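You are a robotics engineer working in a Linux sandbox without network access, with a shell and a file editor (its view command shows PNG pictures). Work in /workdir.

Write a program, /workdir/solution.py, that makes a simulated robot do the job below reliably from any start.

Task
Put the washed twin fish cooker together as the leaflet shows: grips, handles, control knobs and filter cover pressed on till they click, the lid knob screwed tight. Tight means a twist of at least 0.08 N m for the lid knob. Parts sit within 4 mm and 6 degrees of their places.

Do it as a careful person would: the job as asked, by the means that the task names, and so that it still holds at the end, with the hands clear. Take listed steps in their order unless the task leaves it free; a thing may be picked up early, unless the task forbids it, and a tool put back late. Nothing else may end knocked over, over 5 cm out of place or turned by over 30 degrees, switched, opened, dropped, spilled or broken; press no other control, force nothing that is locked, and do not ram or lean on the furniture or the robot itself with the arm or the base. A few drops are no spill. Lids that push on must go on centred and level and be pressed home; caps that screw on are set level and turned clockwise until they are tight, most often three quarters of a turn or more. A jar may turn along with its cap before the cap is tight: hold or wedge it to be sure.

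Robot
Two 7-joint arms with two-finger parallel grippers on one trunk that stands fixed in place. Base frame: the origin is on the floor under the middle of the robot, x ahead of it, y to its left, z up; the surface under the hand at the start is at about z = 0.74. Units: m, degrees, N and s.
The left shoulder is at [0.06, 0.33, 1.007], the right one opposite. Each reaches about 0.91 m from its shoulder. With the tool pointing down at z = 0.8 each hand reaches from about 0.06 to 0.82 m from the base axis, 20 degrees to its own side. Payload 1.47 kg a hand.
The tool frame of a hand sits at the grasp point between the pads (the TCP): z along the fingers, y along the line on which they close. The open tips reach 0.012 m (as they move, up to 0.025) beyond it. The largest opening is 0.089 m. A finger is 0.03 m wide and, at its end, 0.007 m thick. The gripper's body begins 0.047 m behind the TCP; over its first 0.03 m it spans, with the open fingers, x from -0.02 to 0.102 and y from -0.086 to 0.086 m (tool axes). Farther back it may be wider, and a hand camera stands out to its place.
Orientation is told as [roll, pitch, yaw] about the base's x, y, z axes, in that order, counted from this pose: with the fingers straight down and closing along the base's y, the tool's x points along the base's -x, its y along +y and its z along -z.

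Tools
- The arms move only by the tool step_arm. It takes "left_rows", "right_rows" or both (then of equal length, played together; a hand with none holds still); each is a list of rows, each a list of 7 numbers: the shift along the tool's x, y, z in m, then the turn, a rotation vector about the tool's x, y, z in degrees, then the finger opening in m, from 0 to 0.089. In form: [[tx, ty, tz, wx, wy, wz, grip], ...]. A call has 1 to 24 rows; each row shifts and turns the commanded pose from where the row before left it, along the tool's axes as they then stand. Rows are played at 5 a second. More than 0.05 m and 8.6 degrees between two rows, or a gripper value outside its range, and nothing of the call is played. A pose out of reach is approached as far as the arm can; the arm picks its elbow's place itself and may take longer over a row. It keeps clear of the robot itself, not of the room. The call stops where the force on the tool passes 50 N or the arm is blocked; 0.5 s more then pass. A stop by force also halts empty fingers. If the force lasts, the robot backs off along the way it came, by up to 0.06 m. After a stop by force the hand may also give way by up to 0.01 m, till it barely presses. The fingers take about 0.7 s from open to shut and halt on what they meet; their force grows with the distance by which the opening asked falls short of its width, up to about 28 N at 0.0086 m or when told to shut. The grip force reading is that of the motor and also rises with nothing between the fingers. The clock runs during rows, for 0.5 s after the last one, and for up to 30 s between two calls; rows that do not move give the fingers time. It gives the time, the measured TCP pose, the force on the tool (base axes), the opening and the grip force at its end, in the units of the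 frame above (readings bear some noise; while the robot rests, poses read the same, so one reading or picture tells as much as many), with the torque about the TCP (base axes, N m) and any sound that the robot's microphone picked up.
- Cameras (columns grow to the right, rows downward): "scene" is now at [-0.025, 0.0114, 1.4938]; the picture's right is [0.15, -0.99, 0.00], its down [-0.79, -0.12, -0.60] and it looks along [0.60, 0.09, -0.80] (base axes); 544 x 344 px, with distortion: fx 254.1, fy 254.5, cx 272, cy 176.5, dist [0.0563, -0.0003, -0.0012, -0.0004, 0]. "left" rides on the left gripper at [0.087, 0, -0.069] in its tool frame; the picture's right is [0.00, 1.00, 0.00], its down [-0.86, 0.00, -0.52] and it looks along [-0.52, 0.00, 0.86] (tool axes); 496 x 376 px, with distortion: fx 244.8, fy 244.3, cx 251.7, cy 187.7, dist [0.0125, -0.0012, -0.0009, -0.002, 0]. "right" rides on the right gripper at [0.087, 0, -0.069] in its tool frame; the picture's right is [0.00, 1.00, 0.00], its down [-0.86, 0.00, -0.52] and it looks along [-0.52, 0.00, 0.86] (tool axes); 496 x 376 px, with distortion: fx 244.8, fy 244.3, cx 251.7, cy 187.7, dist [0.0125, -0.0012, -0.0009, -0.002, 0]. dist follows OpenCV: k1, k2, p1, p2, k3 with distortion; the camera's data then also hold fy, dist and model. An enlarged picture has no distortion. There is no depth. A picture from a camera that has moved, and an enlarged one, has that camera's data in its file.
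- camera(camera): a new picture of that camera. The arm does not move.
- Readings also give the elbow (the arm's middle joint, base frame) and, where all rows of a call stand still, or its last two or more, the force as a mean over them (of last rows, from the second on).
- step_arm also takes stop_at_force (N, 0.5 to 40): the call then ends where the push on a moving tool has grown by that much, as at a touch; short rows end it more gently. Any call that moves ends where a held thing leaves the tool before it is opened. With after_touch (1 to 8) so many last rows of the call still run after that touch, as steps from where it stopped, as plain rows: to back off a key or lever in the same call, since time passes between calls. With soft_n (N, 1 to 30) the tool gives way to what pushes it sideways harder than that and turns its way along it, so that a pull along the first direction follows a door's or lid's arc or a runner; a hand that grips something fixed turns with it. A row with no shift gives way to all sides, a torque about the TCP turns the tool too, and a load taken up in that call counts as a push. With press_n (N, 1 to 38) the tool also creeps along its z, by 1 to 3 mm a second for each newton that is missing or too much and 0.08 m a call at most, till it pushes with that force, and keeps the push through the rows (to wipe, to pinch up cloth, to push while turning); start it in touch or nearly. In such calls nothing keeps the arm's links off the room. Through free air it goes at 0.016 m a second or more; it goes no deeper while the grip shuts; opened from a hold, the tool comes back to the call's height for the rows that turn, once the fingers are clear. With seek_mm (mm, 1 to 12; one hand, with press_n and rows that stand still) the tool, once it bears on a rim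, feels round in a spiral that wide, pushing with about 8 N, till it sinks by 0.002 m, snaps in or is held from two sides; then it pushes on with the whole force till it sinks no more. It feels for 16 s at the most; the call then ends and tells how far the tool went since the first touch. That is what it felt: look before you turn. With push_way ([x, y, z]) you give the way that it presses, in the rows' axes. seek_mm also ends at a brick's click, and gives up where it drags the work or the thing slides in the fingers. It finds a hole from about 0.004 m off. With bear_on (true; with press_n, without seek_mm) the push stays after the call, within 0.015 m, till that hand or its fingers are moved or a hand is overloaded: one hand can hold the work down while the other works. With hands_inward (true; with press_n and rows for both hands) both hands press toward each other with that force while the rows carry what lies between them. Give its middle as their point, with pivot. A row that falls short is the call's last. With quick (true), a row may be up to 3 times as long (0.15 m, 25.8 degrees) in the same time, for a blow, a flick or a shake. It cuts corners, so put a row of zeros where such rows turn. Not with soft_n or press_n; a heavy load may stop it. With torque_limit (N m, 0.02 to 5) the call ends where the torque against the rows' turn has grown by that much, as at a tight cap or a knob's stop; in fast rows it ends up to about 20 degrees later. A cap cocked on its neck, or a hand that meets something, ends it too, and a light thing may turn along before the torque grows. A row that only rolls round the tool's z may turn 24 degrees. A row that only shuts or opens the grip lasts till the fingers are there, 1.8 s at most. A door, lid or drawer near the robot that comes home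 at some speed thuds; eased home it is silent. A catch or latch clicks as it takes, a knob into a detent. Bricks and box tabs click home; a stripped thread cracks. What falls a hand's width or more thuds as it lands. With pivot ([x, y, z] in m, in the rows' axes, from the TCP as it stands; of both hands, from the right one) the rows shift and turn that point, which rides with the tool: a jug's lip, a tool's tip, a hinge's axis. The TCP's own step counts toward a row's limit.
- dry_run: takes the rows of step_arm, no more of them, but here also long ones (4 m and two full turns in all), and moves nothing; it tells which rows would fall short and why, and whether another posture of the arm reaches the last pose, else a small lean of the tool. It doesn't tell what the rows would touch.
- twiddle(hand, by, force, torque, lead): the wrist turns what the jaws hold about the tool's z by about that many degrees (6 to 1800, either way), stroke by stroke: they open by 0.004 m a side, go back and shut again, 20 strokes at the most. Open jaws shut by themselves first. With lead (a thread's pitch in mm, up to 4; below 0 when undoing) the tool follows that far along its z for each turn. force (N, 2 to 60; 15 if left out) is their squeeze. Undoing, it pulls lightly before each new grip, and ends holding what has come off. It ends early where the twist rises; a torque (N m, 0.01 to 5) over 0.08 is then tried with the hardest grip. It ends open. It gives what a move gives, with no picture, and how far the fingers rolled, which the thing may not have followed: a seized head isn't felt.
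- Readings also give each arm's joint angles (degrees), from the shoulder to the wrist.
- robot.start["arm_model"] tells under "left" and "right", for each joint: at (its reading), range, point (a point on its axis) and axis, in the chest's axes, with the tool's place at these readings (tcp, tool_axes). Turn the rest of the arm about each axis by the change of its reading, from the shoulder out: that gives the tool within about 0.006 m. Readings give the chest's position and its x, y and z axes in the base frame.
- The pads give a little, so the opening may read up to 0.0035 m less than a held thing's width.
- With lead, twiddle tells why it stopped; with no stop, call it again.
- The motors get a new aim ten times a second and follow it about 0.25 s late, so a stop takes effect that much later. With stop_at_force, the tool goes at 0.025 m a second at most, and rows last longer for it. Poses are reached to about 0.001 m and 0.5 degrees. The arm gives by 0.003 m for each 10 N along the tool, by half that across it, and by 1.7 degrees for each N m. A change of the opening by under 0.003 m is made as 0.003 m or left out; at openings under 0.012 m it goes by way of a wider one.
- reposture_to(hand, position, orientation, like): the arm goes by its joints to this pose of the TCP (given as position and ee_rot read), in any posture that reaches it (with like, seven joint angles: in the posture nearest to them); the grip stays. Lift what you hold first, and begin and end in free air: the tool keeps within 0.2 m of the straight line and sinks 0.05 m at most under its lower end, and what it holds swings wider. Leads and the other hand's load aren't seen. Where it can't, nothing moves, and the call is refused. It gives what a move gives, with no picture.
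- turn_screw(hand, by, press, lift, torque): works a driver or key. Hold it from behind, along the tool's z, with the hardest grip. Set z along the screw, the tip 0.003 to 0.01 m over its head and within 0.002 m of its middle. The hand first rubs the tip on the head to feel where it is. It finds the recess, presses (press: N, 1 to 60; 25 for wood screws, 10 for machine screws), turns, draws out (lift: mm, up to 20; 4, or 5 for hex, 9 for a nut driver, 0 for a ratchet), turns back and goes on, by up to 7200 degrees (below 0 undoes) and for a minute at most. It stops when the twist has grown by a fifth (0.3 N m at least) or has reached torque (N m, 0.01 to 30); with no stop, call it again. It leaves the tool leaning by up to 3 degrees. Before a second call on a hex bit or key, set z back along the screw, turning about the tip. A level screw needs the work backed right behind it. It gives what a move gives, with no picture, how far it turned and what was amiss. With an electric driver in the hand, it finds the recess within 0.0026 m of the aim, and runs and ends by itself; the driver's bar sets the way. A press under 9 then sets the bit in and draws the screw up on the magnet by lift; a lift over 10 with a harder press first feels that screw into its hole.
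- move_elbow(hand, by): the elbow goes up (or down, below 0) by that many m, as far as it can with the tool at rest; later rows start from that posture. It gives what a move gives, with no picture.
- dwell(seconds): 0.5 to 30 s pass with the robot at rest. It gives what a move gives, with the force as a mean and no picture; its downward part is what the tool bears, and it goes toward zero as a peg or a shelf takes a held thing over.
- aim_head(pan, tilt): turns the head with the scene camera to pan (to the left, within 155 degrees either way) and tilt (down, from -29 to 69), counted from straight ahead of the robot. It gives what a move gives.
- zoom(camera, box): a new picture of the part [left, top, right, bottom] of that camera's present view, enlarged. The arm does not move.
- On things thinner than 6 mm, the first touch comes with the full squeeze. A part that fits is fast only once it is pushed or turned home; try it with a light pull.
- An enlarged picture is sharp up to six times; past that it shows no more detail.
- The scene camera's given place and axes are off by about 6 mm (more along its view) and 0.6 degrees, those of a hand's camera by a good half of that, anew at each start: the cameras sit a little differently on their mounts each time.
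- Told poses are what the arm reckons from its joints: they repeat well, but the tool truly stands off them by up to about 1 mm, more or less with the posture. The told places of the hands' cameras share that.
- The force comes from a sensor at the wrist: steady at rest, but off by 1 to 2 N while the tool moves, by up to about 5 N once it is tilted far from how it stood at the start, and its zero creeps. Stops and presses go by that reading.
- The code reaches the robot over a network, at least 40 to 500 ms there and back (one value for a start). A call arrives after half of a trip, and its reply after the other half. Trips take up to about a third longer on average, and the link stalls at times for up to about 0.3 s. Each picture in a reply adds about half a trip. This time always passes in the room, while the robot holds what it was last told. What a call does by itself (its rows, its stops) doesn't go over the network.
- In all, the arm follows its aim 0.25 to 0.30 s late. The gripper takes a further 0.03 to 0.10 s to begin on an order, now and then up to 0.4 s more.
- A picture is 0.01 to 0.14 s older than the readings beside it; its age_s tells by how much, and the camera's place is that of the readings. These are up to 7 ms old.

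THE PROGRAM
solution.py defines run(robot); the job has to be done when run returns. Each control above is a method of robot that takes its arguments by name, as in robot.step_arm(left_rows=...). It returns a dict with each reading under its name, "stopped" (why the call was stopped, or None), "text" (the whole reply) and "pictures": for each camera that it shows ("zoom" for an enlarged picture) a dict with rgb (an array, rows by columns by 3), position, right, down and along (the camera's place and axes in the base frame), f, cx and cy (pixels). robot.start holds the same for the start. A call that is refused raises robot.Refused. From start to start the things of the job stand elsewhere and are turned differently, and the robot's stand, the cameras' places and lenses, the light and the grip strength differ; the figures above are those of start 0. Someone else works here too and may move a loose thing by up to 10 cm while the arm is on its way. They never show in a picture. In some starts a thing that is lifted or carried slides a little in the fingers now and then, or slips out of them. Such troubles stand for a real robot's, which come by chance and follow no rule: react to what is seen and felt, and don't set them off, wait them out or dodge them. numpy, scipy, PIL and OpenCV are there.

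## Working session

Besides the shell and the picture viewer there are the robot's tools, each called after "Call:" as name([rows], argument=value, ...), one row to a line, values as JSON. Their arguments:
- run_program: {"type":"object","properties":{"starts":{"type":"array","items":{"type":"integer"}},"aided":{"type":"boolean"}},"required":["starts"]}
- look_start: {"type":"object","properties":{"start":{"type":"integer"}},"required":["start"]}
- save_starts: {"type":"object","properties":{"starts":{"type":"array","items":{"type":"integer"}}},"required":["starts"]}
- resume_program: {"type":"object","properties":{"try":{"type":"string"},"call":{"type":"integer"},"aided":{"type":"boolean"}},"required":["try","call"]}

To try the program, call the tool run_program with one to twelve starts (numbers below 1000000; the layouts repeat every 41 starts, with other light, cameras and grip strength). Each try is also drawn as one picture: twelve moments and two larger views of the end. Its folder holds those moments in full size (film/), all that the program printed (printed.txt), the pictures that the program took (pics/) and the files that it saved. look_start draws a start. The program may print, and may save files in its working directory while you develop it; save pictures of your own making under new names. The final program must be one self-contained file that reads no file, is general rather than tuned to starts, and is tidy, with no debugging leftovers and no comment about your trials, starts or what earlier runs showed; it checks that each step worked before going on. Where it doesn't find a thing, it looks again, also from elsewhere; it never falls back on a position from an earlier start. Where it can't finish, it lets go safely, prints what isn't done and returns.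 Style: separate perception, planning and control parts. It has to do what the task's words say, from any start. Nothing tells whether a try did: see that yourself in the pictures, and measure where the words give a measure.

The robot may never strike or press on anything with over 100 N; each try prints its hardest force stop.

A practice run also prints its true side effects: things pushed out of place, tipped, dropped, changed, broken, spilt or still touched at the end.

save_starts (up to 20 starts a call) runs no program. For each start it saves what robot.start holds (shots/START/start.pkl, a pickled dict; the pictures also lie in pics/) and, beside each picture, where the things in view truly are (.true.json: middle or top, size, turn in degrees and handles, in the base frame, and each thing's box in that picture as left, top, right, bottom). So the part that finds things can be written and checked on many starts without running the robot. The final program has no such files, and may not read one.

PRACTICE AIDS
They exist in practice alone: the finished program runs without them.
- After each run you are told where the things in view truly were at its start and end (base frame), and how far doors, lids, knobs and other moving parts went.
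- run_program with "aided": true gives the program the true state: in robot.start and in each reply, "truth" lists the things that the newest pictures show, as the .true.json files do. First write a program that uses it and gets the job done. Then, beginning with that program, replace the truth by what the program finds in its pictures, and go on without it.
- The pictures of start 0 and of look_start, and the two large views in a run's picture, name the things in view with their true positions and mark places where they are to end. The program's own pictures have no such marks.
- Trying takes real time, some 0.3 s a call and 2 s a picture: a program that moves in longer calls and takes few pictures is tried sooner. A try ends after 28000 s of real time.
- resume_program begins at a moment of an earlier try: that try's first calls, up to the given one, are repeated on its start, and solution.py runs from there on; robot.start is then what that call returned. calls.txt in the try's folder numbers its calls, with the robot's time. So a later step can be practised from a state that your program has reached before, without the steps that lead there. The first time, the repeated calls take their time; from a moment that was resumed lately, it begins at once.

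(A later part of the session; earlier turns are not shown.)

View /workdir/tmp/m.png

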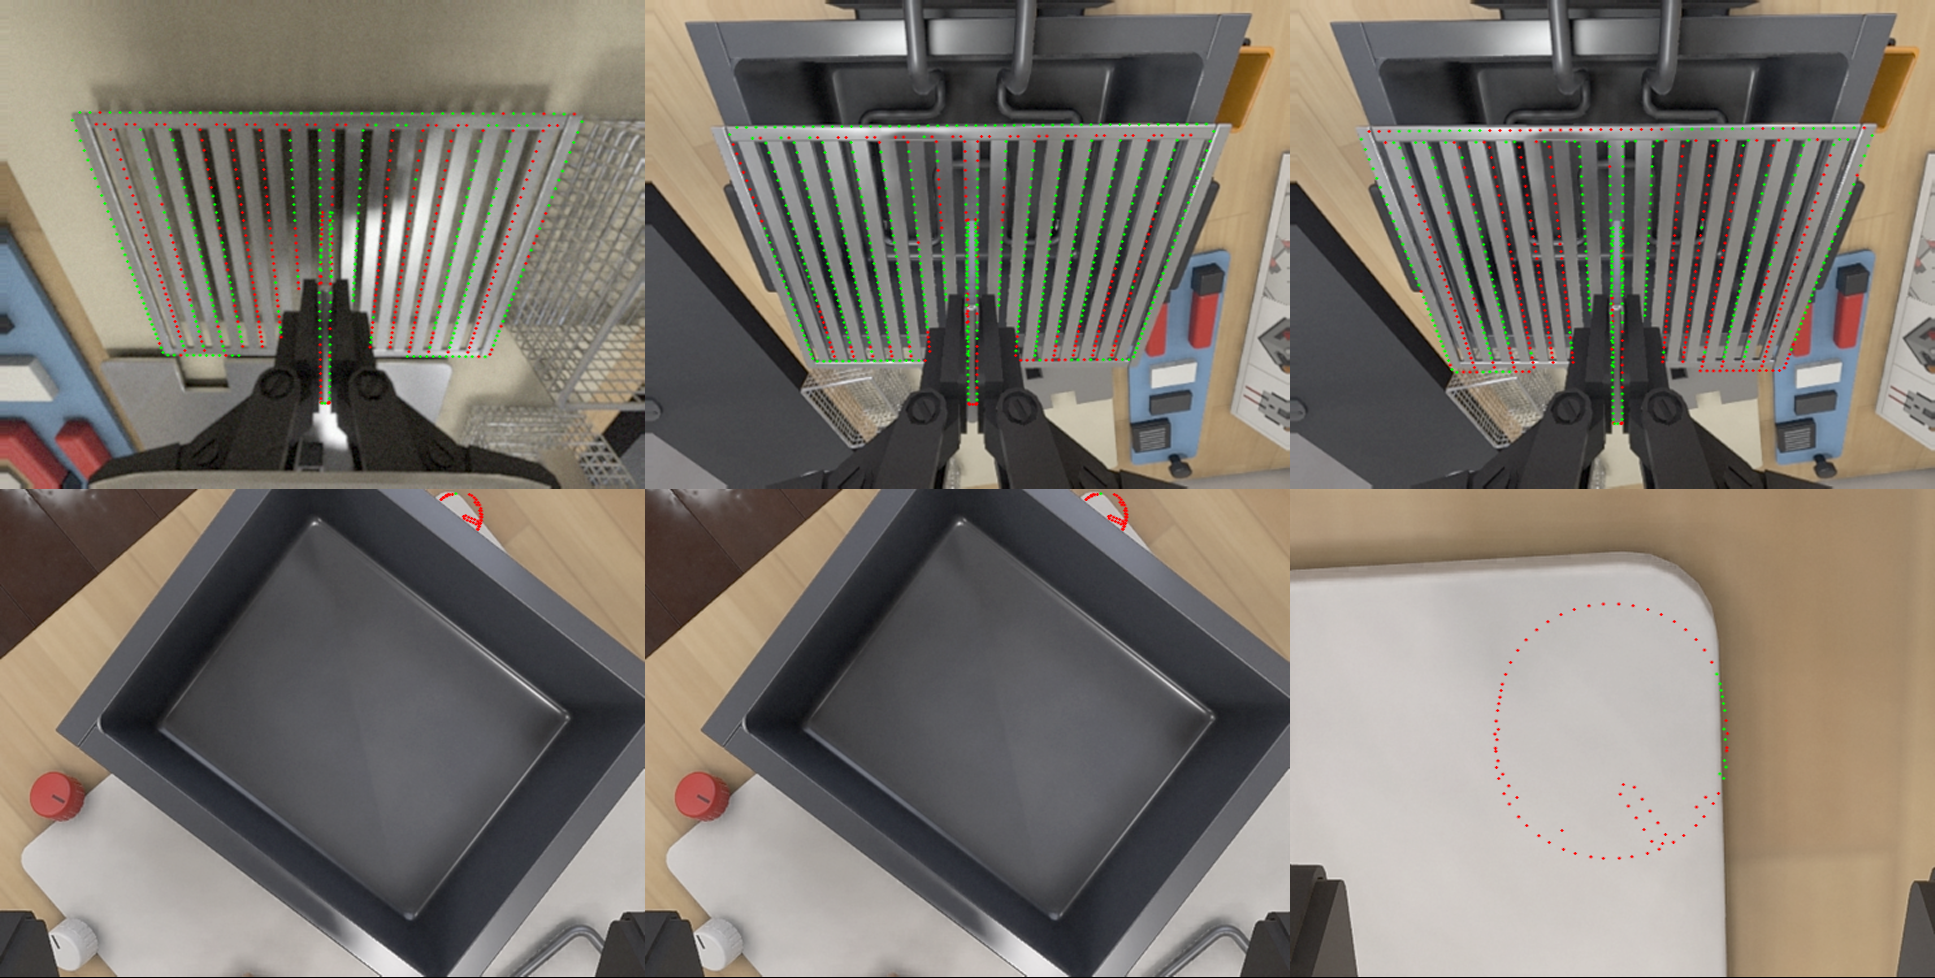

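```bash
cd /workdir && cat src/b_shape.py src/c_parts.py
```

```text
# ======================================================================================
# Models: what each thing looks like, the room it takes, where it is held and where it goes
# ======================================================================================

DARK, GREY, LIGHT, RED, ORANGE, BLUE, WOOD = range(7)
SHINY = 2


def rectangle(x0, x1, y0, y1, corner=0.0):
    """A counter-clockwise outline, with rounded corners if asked."""
    if not corner:
        return np.array([(x1, y1), (x0, y1), (x0, y0), (x1, y0)], float)
    centres = rectangle(x0 + corner, x1 - corner, y0 + corner, y1 - corner)
    angles = np.radians(90 * np.arange(4)[:, None] + np.linspace(0, 90, 4))
    return (centres[:, None] + corner * np.stack([np.cos(angles), np.sin(angles)], -1)).reshape(-1, 2)


def centred(width, depth, corner=0.0, x=0.0, y=0.0):
    return rectangle(x - width / 2, x + width / 2, y - depth / 2, y + depth / 2, corner)


def circle(radius, x=0.0, y=0.0, count=24):
    angles = np.linspace(0, 2 * np.pi, count, endpoint=False)
    return np.c_[x + radius * np.cos(angles), y + radius * np.sin(angles)]


class Shape:
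    """Points along a thing's edges, coloured spots, and boxes that fill it. Given in mm, kept in m.

    A point lies on the axis of its edge's rounding and knows the two faces that meet there.
    Its shade is +1 where the thing is darker than what shows beyond the edge, -1 where it is
    lighter, 0 where that depends on the light, and SHINY where glints leave only the hue to go by.
    """

    def __init__(self, spacing):
        self.spacing = spacing
        self.rows = np.zeros((0, 15))
        self.boxes = np.zeros((0, 2, 3))
        self.spots, self.colours = np.zeros((0, 3)), np.zeros(0, int)

    def line(self, start, end, face_a, face_b, radius=0.0, shade=0, crease=False):
        start, end = np.asarray(start, float), np.asarray(end, float)
        count = max(1, int(np.linalg.norm(end - start) / self.spacing + 0.537))
        points = start + (np.arange(count)[:, None] + 0.5) / count * (end - start)
        rest = np.r_[unit(end - start), face_a, face_b, radius * MM, shade, crease]
        self.rows = np.vstack([self.rows, np.c_[points * MM, np.tile(rest, (count, 1))]])

    def prism(self, outline, z0, z1, radius=0.0, shade=0, crease=False, foot=True):
        """The edges of an upright prism; a clockwise outline gives those of a hole."""
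        along = unit(np.roll(outline, -1, 0) - outline)
        out = np.c_[along[:, 1], -along[:, 0], np.zeros(len(outline))]
        before = np.roll(out, 1, 0)
        inset = outline - radius * ((out + before) / (1 + (out * before).sum(1, keepdims=True)))[:, :2]
        for a, b, face, previous in zip(inset, np.roll(inset, -1, 0), out, before):
            self.line([*a, z1 - radius], [*b, z1 - radius], face, UP, radius, shade, crease)
            if foot:
                self.line([*a, z0 + radius], [*b, z0 + radius], face, -UP, radius, shade)
            if np.cross(previous, face)[2] > 0 and z1 - z0 > 2 * radius + self.spacing:
                self.line([*a, z0 + radius], [*a, z1 - radius], previous, face, radius, shade)

    def block(self, x0, x1, y0, y1, z0, z1, radius=0.0, **style):
        self.prism(rectangle(x0, x1, y0, y1, radius * 1.01), z0, z1, radius, **style)
        self.solid(x0, x1, y0, y1, z0, z1)

    def post(self, x, y, diameter, z0, z1, radius=0.0, **style):
        self.prism(circle(diameter / 2, x, y, 24 if diameter > 12 else 12), z0, z1, radius, **style)
        for a, b in ((0.46, 0.19), (0.35, 0.35), (0.19, 0.46)):
            self.solid(x - a * diameter, x + a * diameter, y - b * diameter, y + b * diameter, z0, z1)

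    def paint(self, outline, z, shade):
        """The border of a mark on a level face."""
        for a, b in zip(outline, np.roll(outline, -1, 0)):
            out = unit(np.array([b[1] - a[1], a[0] - b[0], 0.0]))
            self.line([*a, z], [*b, z], unit(UP + 0.05 * out), UP, 0.0, shade, True)

    def tube(self, points, diameter, bend, shade=0):
        """The straight runs of a tube whose runs follow the axes."""
        for a, b in itertools.pairwise(np.array(points, float)):
            along = unit(b - a)
            u = np.roll(np.abs(along), 1)
            v = np.cross(along, u)
            for face_a, face_b in ((u, v), (v, -u), (-u, -v), (-v, u)):
                self.line(a + bend * along, b - bend * along, face_a, face_b, diameter / 2, shade)
            self.solid(*np.c_[np.minimum(a, b) - 0.35 * diameter, np.maximum(a, b) + 0.35 * diameter].ravel())

    def tint(self, colour, xs, ys, z):
        spots = np.array(list(itertools.product(xs, ys, [z]))) * MM
        self.spots, self.colours = np.vstack([self.spots, spots]), np.r_[self.colours, [colour] * len(spots)]

    def solid(self, x0, x1, y0, y1, z0, z1):
        self.boxes = np.vstack([self.boxes, np.array([[[x0, y0, z0], [x1, y1, z1]]]) * MM])

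    def walls(self, outer, inner, z0, z1):
        """Fills the room between two rectangles."""
        (x0, y0), (x1, y1) = outer.min(0), outer.max(0)
        (u0, v0), (u1, v1) = inner.min(0), inner.max(0)
        for box in ((x0, u0, v0, v1), (u1, x1, v0, v1), (u0, u1, y0, v0), (u0, u1, v1, y1)):
            self.solid(*box, z0, z1)


def corners(boxes):
    """The eight corners of each box."""
    return boxes[:, np.array(list(itertools.product((0, 1), repeat=3))), np.arange(3)]



TABLE_TOP, MAT_TOP = 0.740, 0.748
ROUND = 1e-6


def housing_shape():
    s = Shape(3)
    outer, inner = centred(240.0, 200.0, 12.0), centred(230, 190, 7)
    s.prism(outer, 16, 125, 2.0, SHINY, foot=False)
    s.walls(outer, inner, 16, 125)
    s.prism(centred(244.5, 204.5, 14.0), 6.2, 17.1, 4.0, shade=1)
    s.solid(-120, 120, -100, 100, 0, 14)
    s.block(-59.2, 59.2, 99, 155.1, 8, 94.5, 1, shade=1)
    s.tint(DARK, (-20, 0, 20), (120, 140), 94)
    for side in (-1, 1):
        s.post(side * 40.0, 132.2, 8.1, 94.5, 110, foot=False)
        s.paint(circle(1.8, side * 40.0, 132.2, 6), 115.4, 0)
        s.block(*sorted((side * 119, side * 150.7)), -59.1, 19.5, 82.1, 89.8, 0.7, crease=True)
        for y in (-45.7, 4.8):
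            s.post(side * 140.8, y, 7.1, 89.8, 103.2, 0.5, foot=False, crease=True)
    holder, hollow = rectangle(119.2, 161.9, 44.1, 95.9, 4), rectangle(123.3, 159.5, 46.8, 93.6, 1.5)
    s.prism(holder, 61.4, 80.4, 1.2, shade=1)
    s.prism(hollow[::-1], 64, 80.4, 0.5, foot=False, crease=True)
    s.walls(holder, hollow, 61.4, 80.4)
    s.solid(120, 162, 44, 96, 62, 64)
    return s


def pot_shape():
    s = Shape(4)
    flange, wall, inner = centred(245.4, 205.5), centred(225, 183.5, 7), centred(217, 177, 5)
    s.prism(flange, 98, 100)
    s.prism(inner[::-1], 0, 100, 0.5, foot=False, crease=True)
    s.prism(wall, 0, 98, 1.5, shade=1)
    s.walls(flange, inner, 98, 100)
    s.walls(wall, inner, 0, 98)
    s.solid(-109, 109, -89, 89, 0, 3)
    s.tint(DARK, (-60, 0, 60), (-40, 40), 3)
    return s


def heater_shape():
    s = Shape(3)
    s.block(-64.6, 64.6, 64.6, 112, 82.4, 128.2, 1.5, shade=1)
    s.solid(-64.6, 64.6, 64.6, 112, 63, 82.4)
    s.tint(DARK, (-58, -12, 12, 58), (72, 104), 128)
    for side in (-1, 1):
        s.post(side * 38, 88.2, 6, 128.2, 138, 0.8, foot=False, crease=True)
        for angle in range(-30, 211, 30):
            s.paint(rectangle(17, 22.2, -1.2, 1.2) @ turn(UP, angle)[:2, :2].T + (side * 38, 88.2), 128.2, -1)
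        bends = [(21, 72, 108.5), (21, 32.4, 108.5), (21, 32.4, 10.2), (21, 2.7, 10.2), (82, 2.7, 10.2),
                 (82, -109, 10.2), (28, -109, 10.2), (28, -37, 10.2), (0, -37, 10.2)]
        s.tube(np.array(bends) * (side, 1, 1), 7.4, 10, 1)
        s.solid(side * 82 - 2, side * 82 + 2, -60, -50, 0, 8)
    return s


def pointer_shape():
    s = Shape(0.7)
    s.paint(rectangle(-1, 1, -13, -3), 17, 1)
    return s


def knob_shape(colour):
    s = Shape(2)
    s.post(0, 0, 30, 0, 10.8, 0.5)
    s.post(0, 0, 29, 10.8, 17, 2, foot=False)
    s.paint(rectangle(-1, 1, -13, -3), 17, 1)
    s.tint(colour, (-7, 7), (-5, 0, 5), 14)
    return s


def guard_shape():
    s = Shape(4)
    s.prism(centred(200, 139.4), 0, 3, 0.5)
    s.solid(-100, 100, -70, 70, 0, 2.5)
    for slot in range(16):
        s.prism(centred(6.5, 132, 0, (slot - 7.5) * 11.8)[::-1], 0, 4, foot=False)
    s.block(-1.7, 1.7, -29.5, 29.5, 3, 59, 0.5, foot=False)
    return s


def basket_shape():
    s = Shape(3)
    rim, inner = centred(90.3, 130.1, 4), centred(86.3, 126.1, 1)
    s.prism(rim, 56, 59, 0.5)
    s.prism(inner[::-1], 56, 59, 0.5)
    s.walls(rim, inner, 0, 59)
    s.solid(-44, 44, -64, 64, 0, 2)
    s.block(-11.4, 11.4, -101.6, -63.6, 80, 83.4, 0.3)
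    s.block(-11.4, 11.4, -66.6, -63.6, 59, 80, 0.3, foot=False)
    s.block(-3.9, 3.9, -94.7, -80.7, 83.4, 93.8, 1, foot=False, crease=True)
    return s


def lid_shape():
    s = Shape(3)
    half = [(35.7, -102.7), (35.7, -69.7), (70.3, -69.7), (70.3, -102.7), (122.7, -102.7), (122.7, 102.7),
            (33.5, 102.7), (33.5, 65.7)]
    s.prism(np.vstack([half, np.array(half)[::-1] * (-1, 1)]), 6.7, 10.5, 0.5)
    s.solid(-122.7, 122.7, -69.7, 65.7, 6.7, 10.5)
    s.solid(-35.7, 35.7, -102.7, -69.7, 6.7, 10.5)
    s.solid(-100, 100, -60, 60, 0, 6.7)
    for side in (-1, 1):
        s.solid(*sorted((side * 70.3, side * 122.7)), -102.7, -69.7, 6.7, 10.5)
        s.solid(*sorted((side * 33.5, side * 122.7)), 65.7, 102.7, 6.7, 10.5)
        frame = [(33, 25), (12.3, 25), (12.3, 22), (30, 22), (30, -22), (12.3, -22), (12.3, -25), (33, -25)]
        s.prism(np.array(frame) * side + (0, 22), 10.5, 28.9, 0.3, shade=1)
        s.solid(*sorted((side * 30, side * 33)), -3, 47, 10.5, 28.9)
        for y in (-3, 44):
            s.solid(*sorted((side * 12.3, side * 33)), y, y + 3, 10.5, 28.9)
    for slot in range(6):
        s.paint(centred(3.9, 31.8, 0, (slot - 2.5) * 8.4, 22), 10.5, 1)
    s.post(0, -41.8, 5.8, 10.5, 21.7, 0.8, foot=False, crease=True)
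    s.tint(GREY, (-90, -55, 55, 90), (-50, 0, 50), 10)
    return s


def cup_shape():
    s = Shape(2)
    outer, inner = centred(32.7, 42.5, 4), centred(27, 36.7, 1.5)
    s.prism(outer, 0, 40, 1.2)
    s.prism(inner[::-1], 0, 40, 1, foot=False)
    s.solid(-16, 16, -21, 21, 0, 39)
    s.tint(ORANGE, (-10, 0, 10), (-15, 0, 15), 32)
    return s


def grip_shape():
    s = Shape(2)
    s.block(-11.5, 11.5, -41.7, 41.7, 0, 14, 0.3, shade=1)
    s.block(-11.5, 11.5, -41.7, 41.7, 14, 23.4, 3, shade=1, foot=False)
    s.tint(DARK, (-5, 5), (-34, -17, 0, 17, 34), 18)
    return s


def handle_shape():
    s = Shape(2)
    s.block(-11.7, 11.7, 30.6, 60.2, 0, 17.7, 1.2, shade=1)
    s.block(-10.8, 10.8, -59, 30.6, 1.2, 16.4, 3)
    s.tint(DARK, (-5, 5), (38, 45, 52), 14)
    s.tint(RED, (-4, 4), (-50, -33, -15, 2, 20), 13)
    return s


def filter_shape(colour):
    s = Shape(2)
    s.block(-28.4, 28.4, -20.3, 20.3, 0, 8.8, 0.8, shade=1 if colour == DARK else 0)
    s.tint(colour, (-22, -8, 8, 22), (-14, 0, 14), 8)
    return s


def cover_shape():
    s = Shape(2)
    s.block(-36.8, 36.8, -28.8, 28.8, 0, 12, 1, shade=1)
    for slot in range(7):
        s.paint(centred(4.3, 38.3, 0, (slot - 3) * 8.7), 12, -1)
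    s.tint(DARK, (-28, -10, 10, 28), (-24, 24), 11)
    return s


def lid_knob_shape():
    s = Shape(1.5)
    s.post(0, 0, 33.4, 15.2, 28.2, 2, shade=1)
    s.post(0, 0, 17.5, 0, 15.2, 0.5, shade=1)
    s.tint(DARK, (-9, 0, 9), (-9, 0, 9), 21.5)
    return s


def fingers_shape():
    """The wide open fingers in the tool's frame."""
    s = Shape(1.5)
    for side in (-1, 1):
        s.block(-14.7, 14.7, *sorted((side * 44.5, side * 52.2)), -23, 11.4, shade=1, foot=False)
        s.solid(-16, 16, *sorted((side * 47, side * 58)), -30, -4)
    return s


def slab_shape(width, depth, thickness, colour):
    s = Shape(8)
    s.prism(centred(width, depth), 0, thickness, foot=False)
    s.solid(-width / 2, width / 2, -depth / 2, depth / 2, 0, thickness)
    xs, ys = np.linspace(12 - width / 2, width / 2 - 12, 12), np.linspace(12 - depth / 2, depth / 2 - 12, 12)
    s.tint(colour, xs, ys[[0, -1]], thickness)
    s.tint(colour, xs[[0, -1]], ys, thickness)
    return s


def block_shape(*boxes):
    s = Shape(8)
    for box in boxes:
        s.solid(*box)
    return s


@dataclass(frozen=True)
class Pinch:
    """Two opposite faces for the pads, in mm. At yaw 0 they face along the thing's y.

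    A slanted pinch holds a heavy thing by its flange, with the outer fingertip as a prop under it.
    """
    centre: tuple
    yaw: float
    width: float
    length: float
    height: float
    slant: float = 0.0


def round_pinches(z, diameter, height):
    return [Pinch((0, 0, z), yaw, diameter, 4, height) for yaw in range(0, 180, 30)]


def box_pinches(z, width, depth, height):
    return [Pinch((0, 0, z), 0, depth, min(width, 30), height), Pinch((0, 0, z), 90, width, min(depth, 30), height)]


@dataclass(eq=False)
class Kind:
    """A sort of thing. The period is the turn after which it is the same again.

    The rests are the turns about its x axis in which it may lie, the yaws a range that it is known to face in.
    """
    name: str
    shape: Shape
    period: float
    pinches: list = ()
    count: int = 1
    rests: tuple = (0,)
    floors: tuple = (MAT_TOP, TABLE_TOP)
    yaws: tuple = ()
    pointer: bool = False
    fixed: bool = False

    def at_rest(self, place):
        """The pose turned into the nearest attitude in which the thing can lie on a level surface."""
        up, angles = place[2, :3], np.radians(self.rests)[:, None]
        ups = np.vstack([np.cos(angles) * UP + np.sin(angles) * unit(up * (1, 1, 0)), np.eye(3), -np.eye(3)])
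        return stood(place, ups[(ups @ up).argmax()])


TABLE = Kind("table", slab_shape(800, 1500, 30, WOOD), 180, floors=(TABLE_TOP - 30 * MM,), yaws=(-8, 8), fixed=True)
WIDE_MAT = Kind("wide mat", slab_shape(370, 450, 8, LIGHT), 180, count=2, floors=(TABLE_TOP,), yaws=(-15, 15), fixed=True)
NARROW_MAT = Kind("narrow mat", slab_shape(109, 439, 8, BLUE), 180, floors=(TABLE_TOP,), yaws=(-15, 15), fixed=True)
LEAFLET = Kind("leaflet", slab_shape(420, 297, 2, LIGHT), 360, rests=(60,), floors=(TABLE_TOP,), yaws=(-130, -50), fixed=True)
WALL = Kind("wall", block_shape((-1500, 1500, -1000, -750, -710, 1500), (400, 650, -1000, 1500, -710, 1500)), 360)
UNSEEN = Kind("unseen things", block_shape((-400, 400, -750, 750, 30, 210), (220, 400, -750, 750, 210, 300)), 360)
FINGERS = Kind("fingers", fingers_shape(), 360)
POINTER = Kind("pointer", pointer_shape(), 360)
STAND = Kind("heater stand", block_shape((-68, 68, 61, 115, 0, 64)), 360)
HOUSING = Kind("housing", housing_shape(), 360, floors=(TABLE_TOP,))
POT = Kind("pot", pot_shape(), 180, [Pinch((0, side * 87.3, 81.4), 0, 14, 30, 14, -25 * side) for side in (-1, 1)])
HEATER = Kind("heater", heater_shape(), 360, [Pinch((0, 88, 113), 0, 48, 30, 30)])
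LID = Kind("lid", lid_shape(), 360, [Pinch((0, 22, 20), 90, 66, 30, 18)])
GUARD = Kind("guard", guard_shape(), 180, [Pinch((0, 0, 47), 90, 4, 30, 24)])
BASKET = Kind("basket", basket_shape(), 360, [Pinch((0, -61, 73), 90, 24, 30, 20)], 2)
HANDLE = Kind("handle", handle_shape(), 360,
              [Pinch((0, 45, 9), 90, 24, 30, 18), Pinch((0, 8, 9), 90, 22, 30, 16), Pinch((0, -30, 9), 90, 22, 30, 16)], 2)
GRIP = Kind("side grip", grip_shape(), 180, box_pinches(12, 24, 84, 24), 2)
COVER = Kind("filter cover", cover_shape(), 180, box_pinches(6, 74, 58, 12))
CUP = Kind("drip cup", cup_shape(), 180, box_pinches(31, 33, 43, 18))
GREASE_FILTER = Kind("grease filter", filter_shape(LIGHT), 180, box_pinches(4.5, 57, 41, 9))
CHARCOAL_FILTER = Kind("charcoal filter", filter_shape(DARK), 180, box_pinches(4.5, 57, 41, 9))
RED_KNOB = Kind("red knob", knob_shape(RED), 360, round_pinches(8.5, 30, 17), pointer=True)
WHITE_KNOB = Kind("white knob", knob_shape(LIGHT), 360, round_pinches(8.5, 30, 17), pointer=True)
LID_KNOB = Kind("lid knob", lid_knob_shape(), ROUND, round_pinches(21.5, 34, 13) + round_pinches(7.5, 18, 15),
                rests=(0, 180, 62))
PARTS = [HOUSING, POT, HEATER, LID, GUARD, BASKET, HANDLE, COVER, GRIP, CUP, CHARCOAL_FILTER, GREASE_FILTER,
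         RED_KNOB, WHITE_KNOB, LID_KNOB]

BULKY, FLOATING = (POT, HEATER, GUARD, BASKET, LID), (POT, GUARD, BASKET, LID)
RESTS, CLICKS, SCREWS = "rests", "clicks", "screws"


@dataclass(frozen=True)
class Step:
    """One part and its seat in the frame of its base, in mm.

    At entry over the seat it meets pins or a rim. Where the fingers can't follow, it is let go at drop over the seat.
    """
    part: Kind
    base: Kind
    seat: tuple
    entry: float
    joint: str = RESTS
    which: int = 0
    drop: float = 0.0

    @property
    def hover(self):
        return (self.entry - self.drop + 10) * MM


STEPS = [
    Step(CUP, HOUSING, (141.5, 70, 64), 16),
    Step(GRIP, HOUSING, (-140, -20, 90), 13, CLICKS),
    Step(GRIP, HOUSING, (140, -20, 90), 13, CLICKS),
    Step(POT, HOUSING, (0, 0, 28), 30),
    Step(HEATER, HOUSING, (0, 44, 32), 20),
    Step(RED_KNOB, HEATER, (-38, 88, 128), 10, CLICKS),
    Step(WHITE_KNOB, HEATER, (38, 88, 128), 10, CLICKS),
    Step(GUARD, HOUSING, (0, -5, 46), 5),
    Step(BASKET, HOUSING, (-53, -9, 49), 5),
    Step(BASKET, HOUSING, (53, -9, 49), 5),
    Step(HANDLE, BASKET, (0, -133, 83), 11, CLICKS, 0),
    Step(HANDLE, BASKET, (0, -133, 83), 11, CLICKS, 1),
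    Step(LID, HOUSING, (0, 0, 121), 7),
    Step(GREASE_FILTER, LID, (0, 22, 10.6), 18.3, drop=15.4),
    Step(CHARCOAL_FILTER, LID, (0, 22, 19.6), 9.3, drop=6.4),
    Step(LID_KNOB, LID, (0, -42, 11), 11, SCREWS),
    Step(COVER, LID, (0, 22, 22), 7, CLICKS),
]

DOWN = pose(rotation=np.diag([-1.0, 1.0, -1.0]))
WIDEST = 0.089


def tip_reach(opening):
    """How far the fingertips stand beyond the TCP."""
    return np.interp(opening / MM, (0, 15, 30, 45, 60, 75, 89), (24.4, 25.3, 25.2, 23.7, 21.5, 17.4, 12.6)) * MM


def gripper_boxes(opening):
    """The gripper in the tool's frame. The first two boxes are the pads."""
    tip, half = tip_reach(opening) / MM, opening / 2 / MM
    pairs = [(15, half, half + 7.5, tip - 40, tip), (9, half + 7, half + 12, tip - 40, tip - 8),
             (14, half, half + 22, tip - 62, tip - 33), (9, 40, 58 + 0.63 * half, -92, -42)]
    boxes = [(-x, x, *sorted((side * y0, side * y1)), z0, z1) for x, y0, y1, z0, z1 in pairs for side in (-1, 1)]
    boxes += [(-24, 24, -52, 52, -150, -47), (-53, -24, -20, 20, -122, -82), (24, 72, -8, 8, -125, -75),
              (68, 104, -15, 15, -98, -55), (-48, 48, -48, 48, -260, -150)]
    return np.reshape(boxes, (-1, 3, 2)).transpose(0, 2, 1) * MM


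class Thing:
    """One thing in the room. It moves along with its base, which is another thing, a hand or None.

    Its seat is where it belongs in the frame of its base, once it has been mounted.
    """

    def __init__(self, kind, place):
        self.kind, self.base, self.offset = kind, None, place
        self.seat, self.failed = None, []

    @property
    def pose(self):
        return self.offset if self.base is None else self.base.pose @ self.offset

    @pose.setter
    def pose(self, place):
        self.offset = place if self.base is None else inverse(self.base.pose) @ place

    @property
    def boxes(self):
        return self.kind.shape.boxes

    @property
    def hull(self):
        """One box round all of its boxes."""
        return np.array([[self.boxes[:, 0].min(0), self.boxes[:, 1].max(0)]])

    @property
    def corners(self):
        return apply(self.pose, corners(self.boxes).reshape(-1, 3))

    @property
    def middle(self):
        points = self.corners
        return (points.min(0) + points.max(0)) / 2

    @property
    def stack(self):
        """The things that bear this one, from the lowest on, and itself."""
        return (self.base.stack if isinstance(self.base, Thing) else []) + [self]

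    def attach(self, base):
        place, self.base = self.pose, base
        self.pose = place

    @contextlib.contextmanager
    def supposed_at(self, place):
        base, offset = self.base, self.offset
        self.base, self.offset = None, place
        try:
            yield
        finally:
            self.base, self.offset = base, offset

    def borne_by(self, things, firmly=False):
        """The first of the things that is this one or bears it, if any. A floating part isn't borne firmly."""
        if self in things:
            return self
        if isinstance(self.base, Thing) and not (firmly and self.kind in FLOATING):
            return self.base.borne_by(things, firmly)
        return None

    def failures(self, grasp):
        """A cost for being like the grasps that have failed on it."""
        return sum(3 * (gap(grasp.hold, hold)[1] < 25) for hold in self.failed)


def merged(thing, riders):
    """One kind for a thing together with what is mounted on it."""
    shape = Shape(0)
    for rider in riders:
        part, place = rider.kind.shape, inverse(thing.pose) @ rider.pose
        ways = (part.rows[:, 3:12].reshape(-1, 3) @ place[:3, :3].T).reshape(-1, 9)
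        shape.rows = np.vstack([shape.rows, np.c_[apply(place, part.rows[:, :3]), ways, part.rows[:, 12:]]])
        shape.boxes = np.vstack([shape.boxes, np.sort(apply(place, part.boxes), 1)])
    return Kind(thing.kind.name, shape, 360, floors=thing.kind.floors)
```

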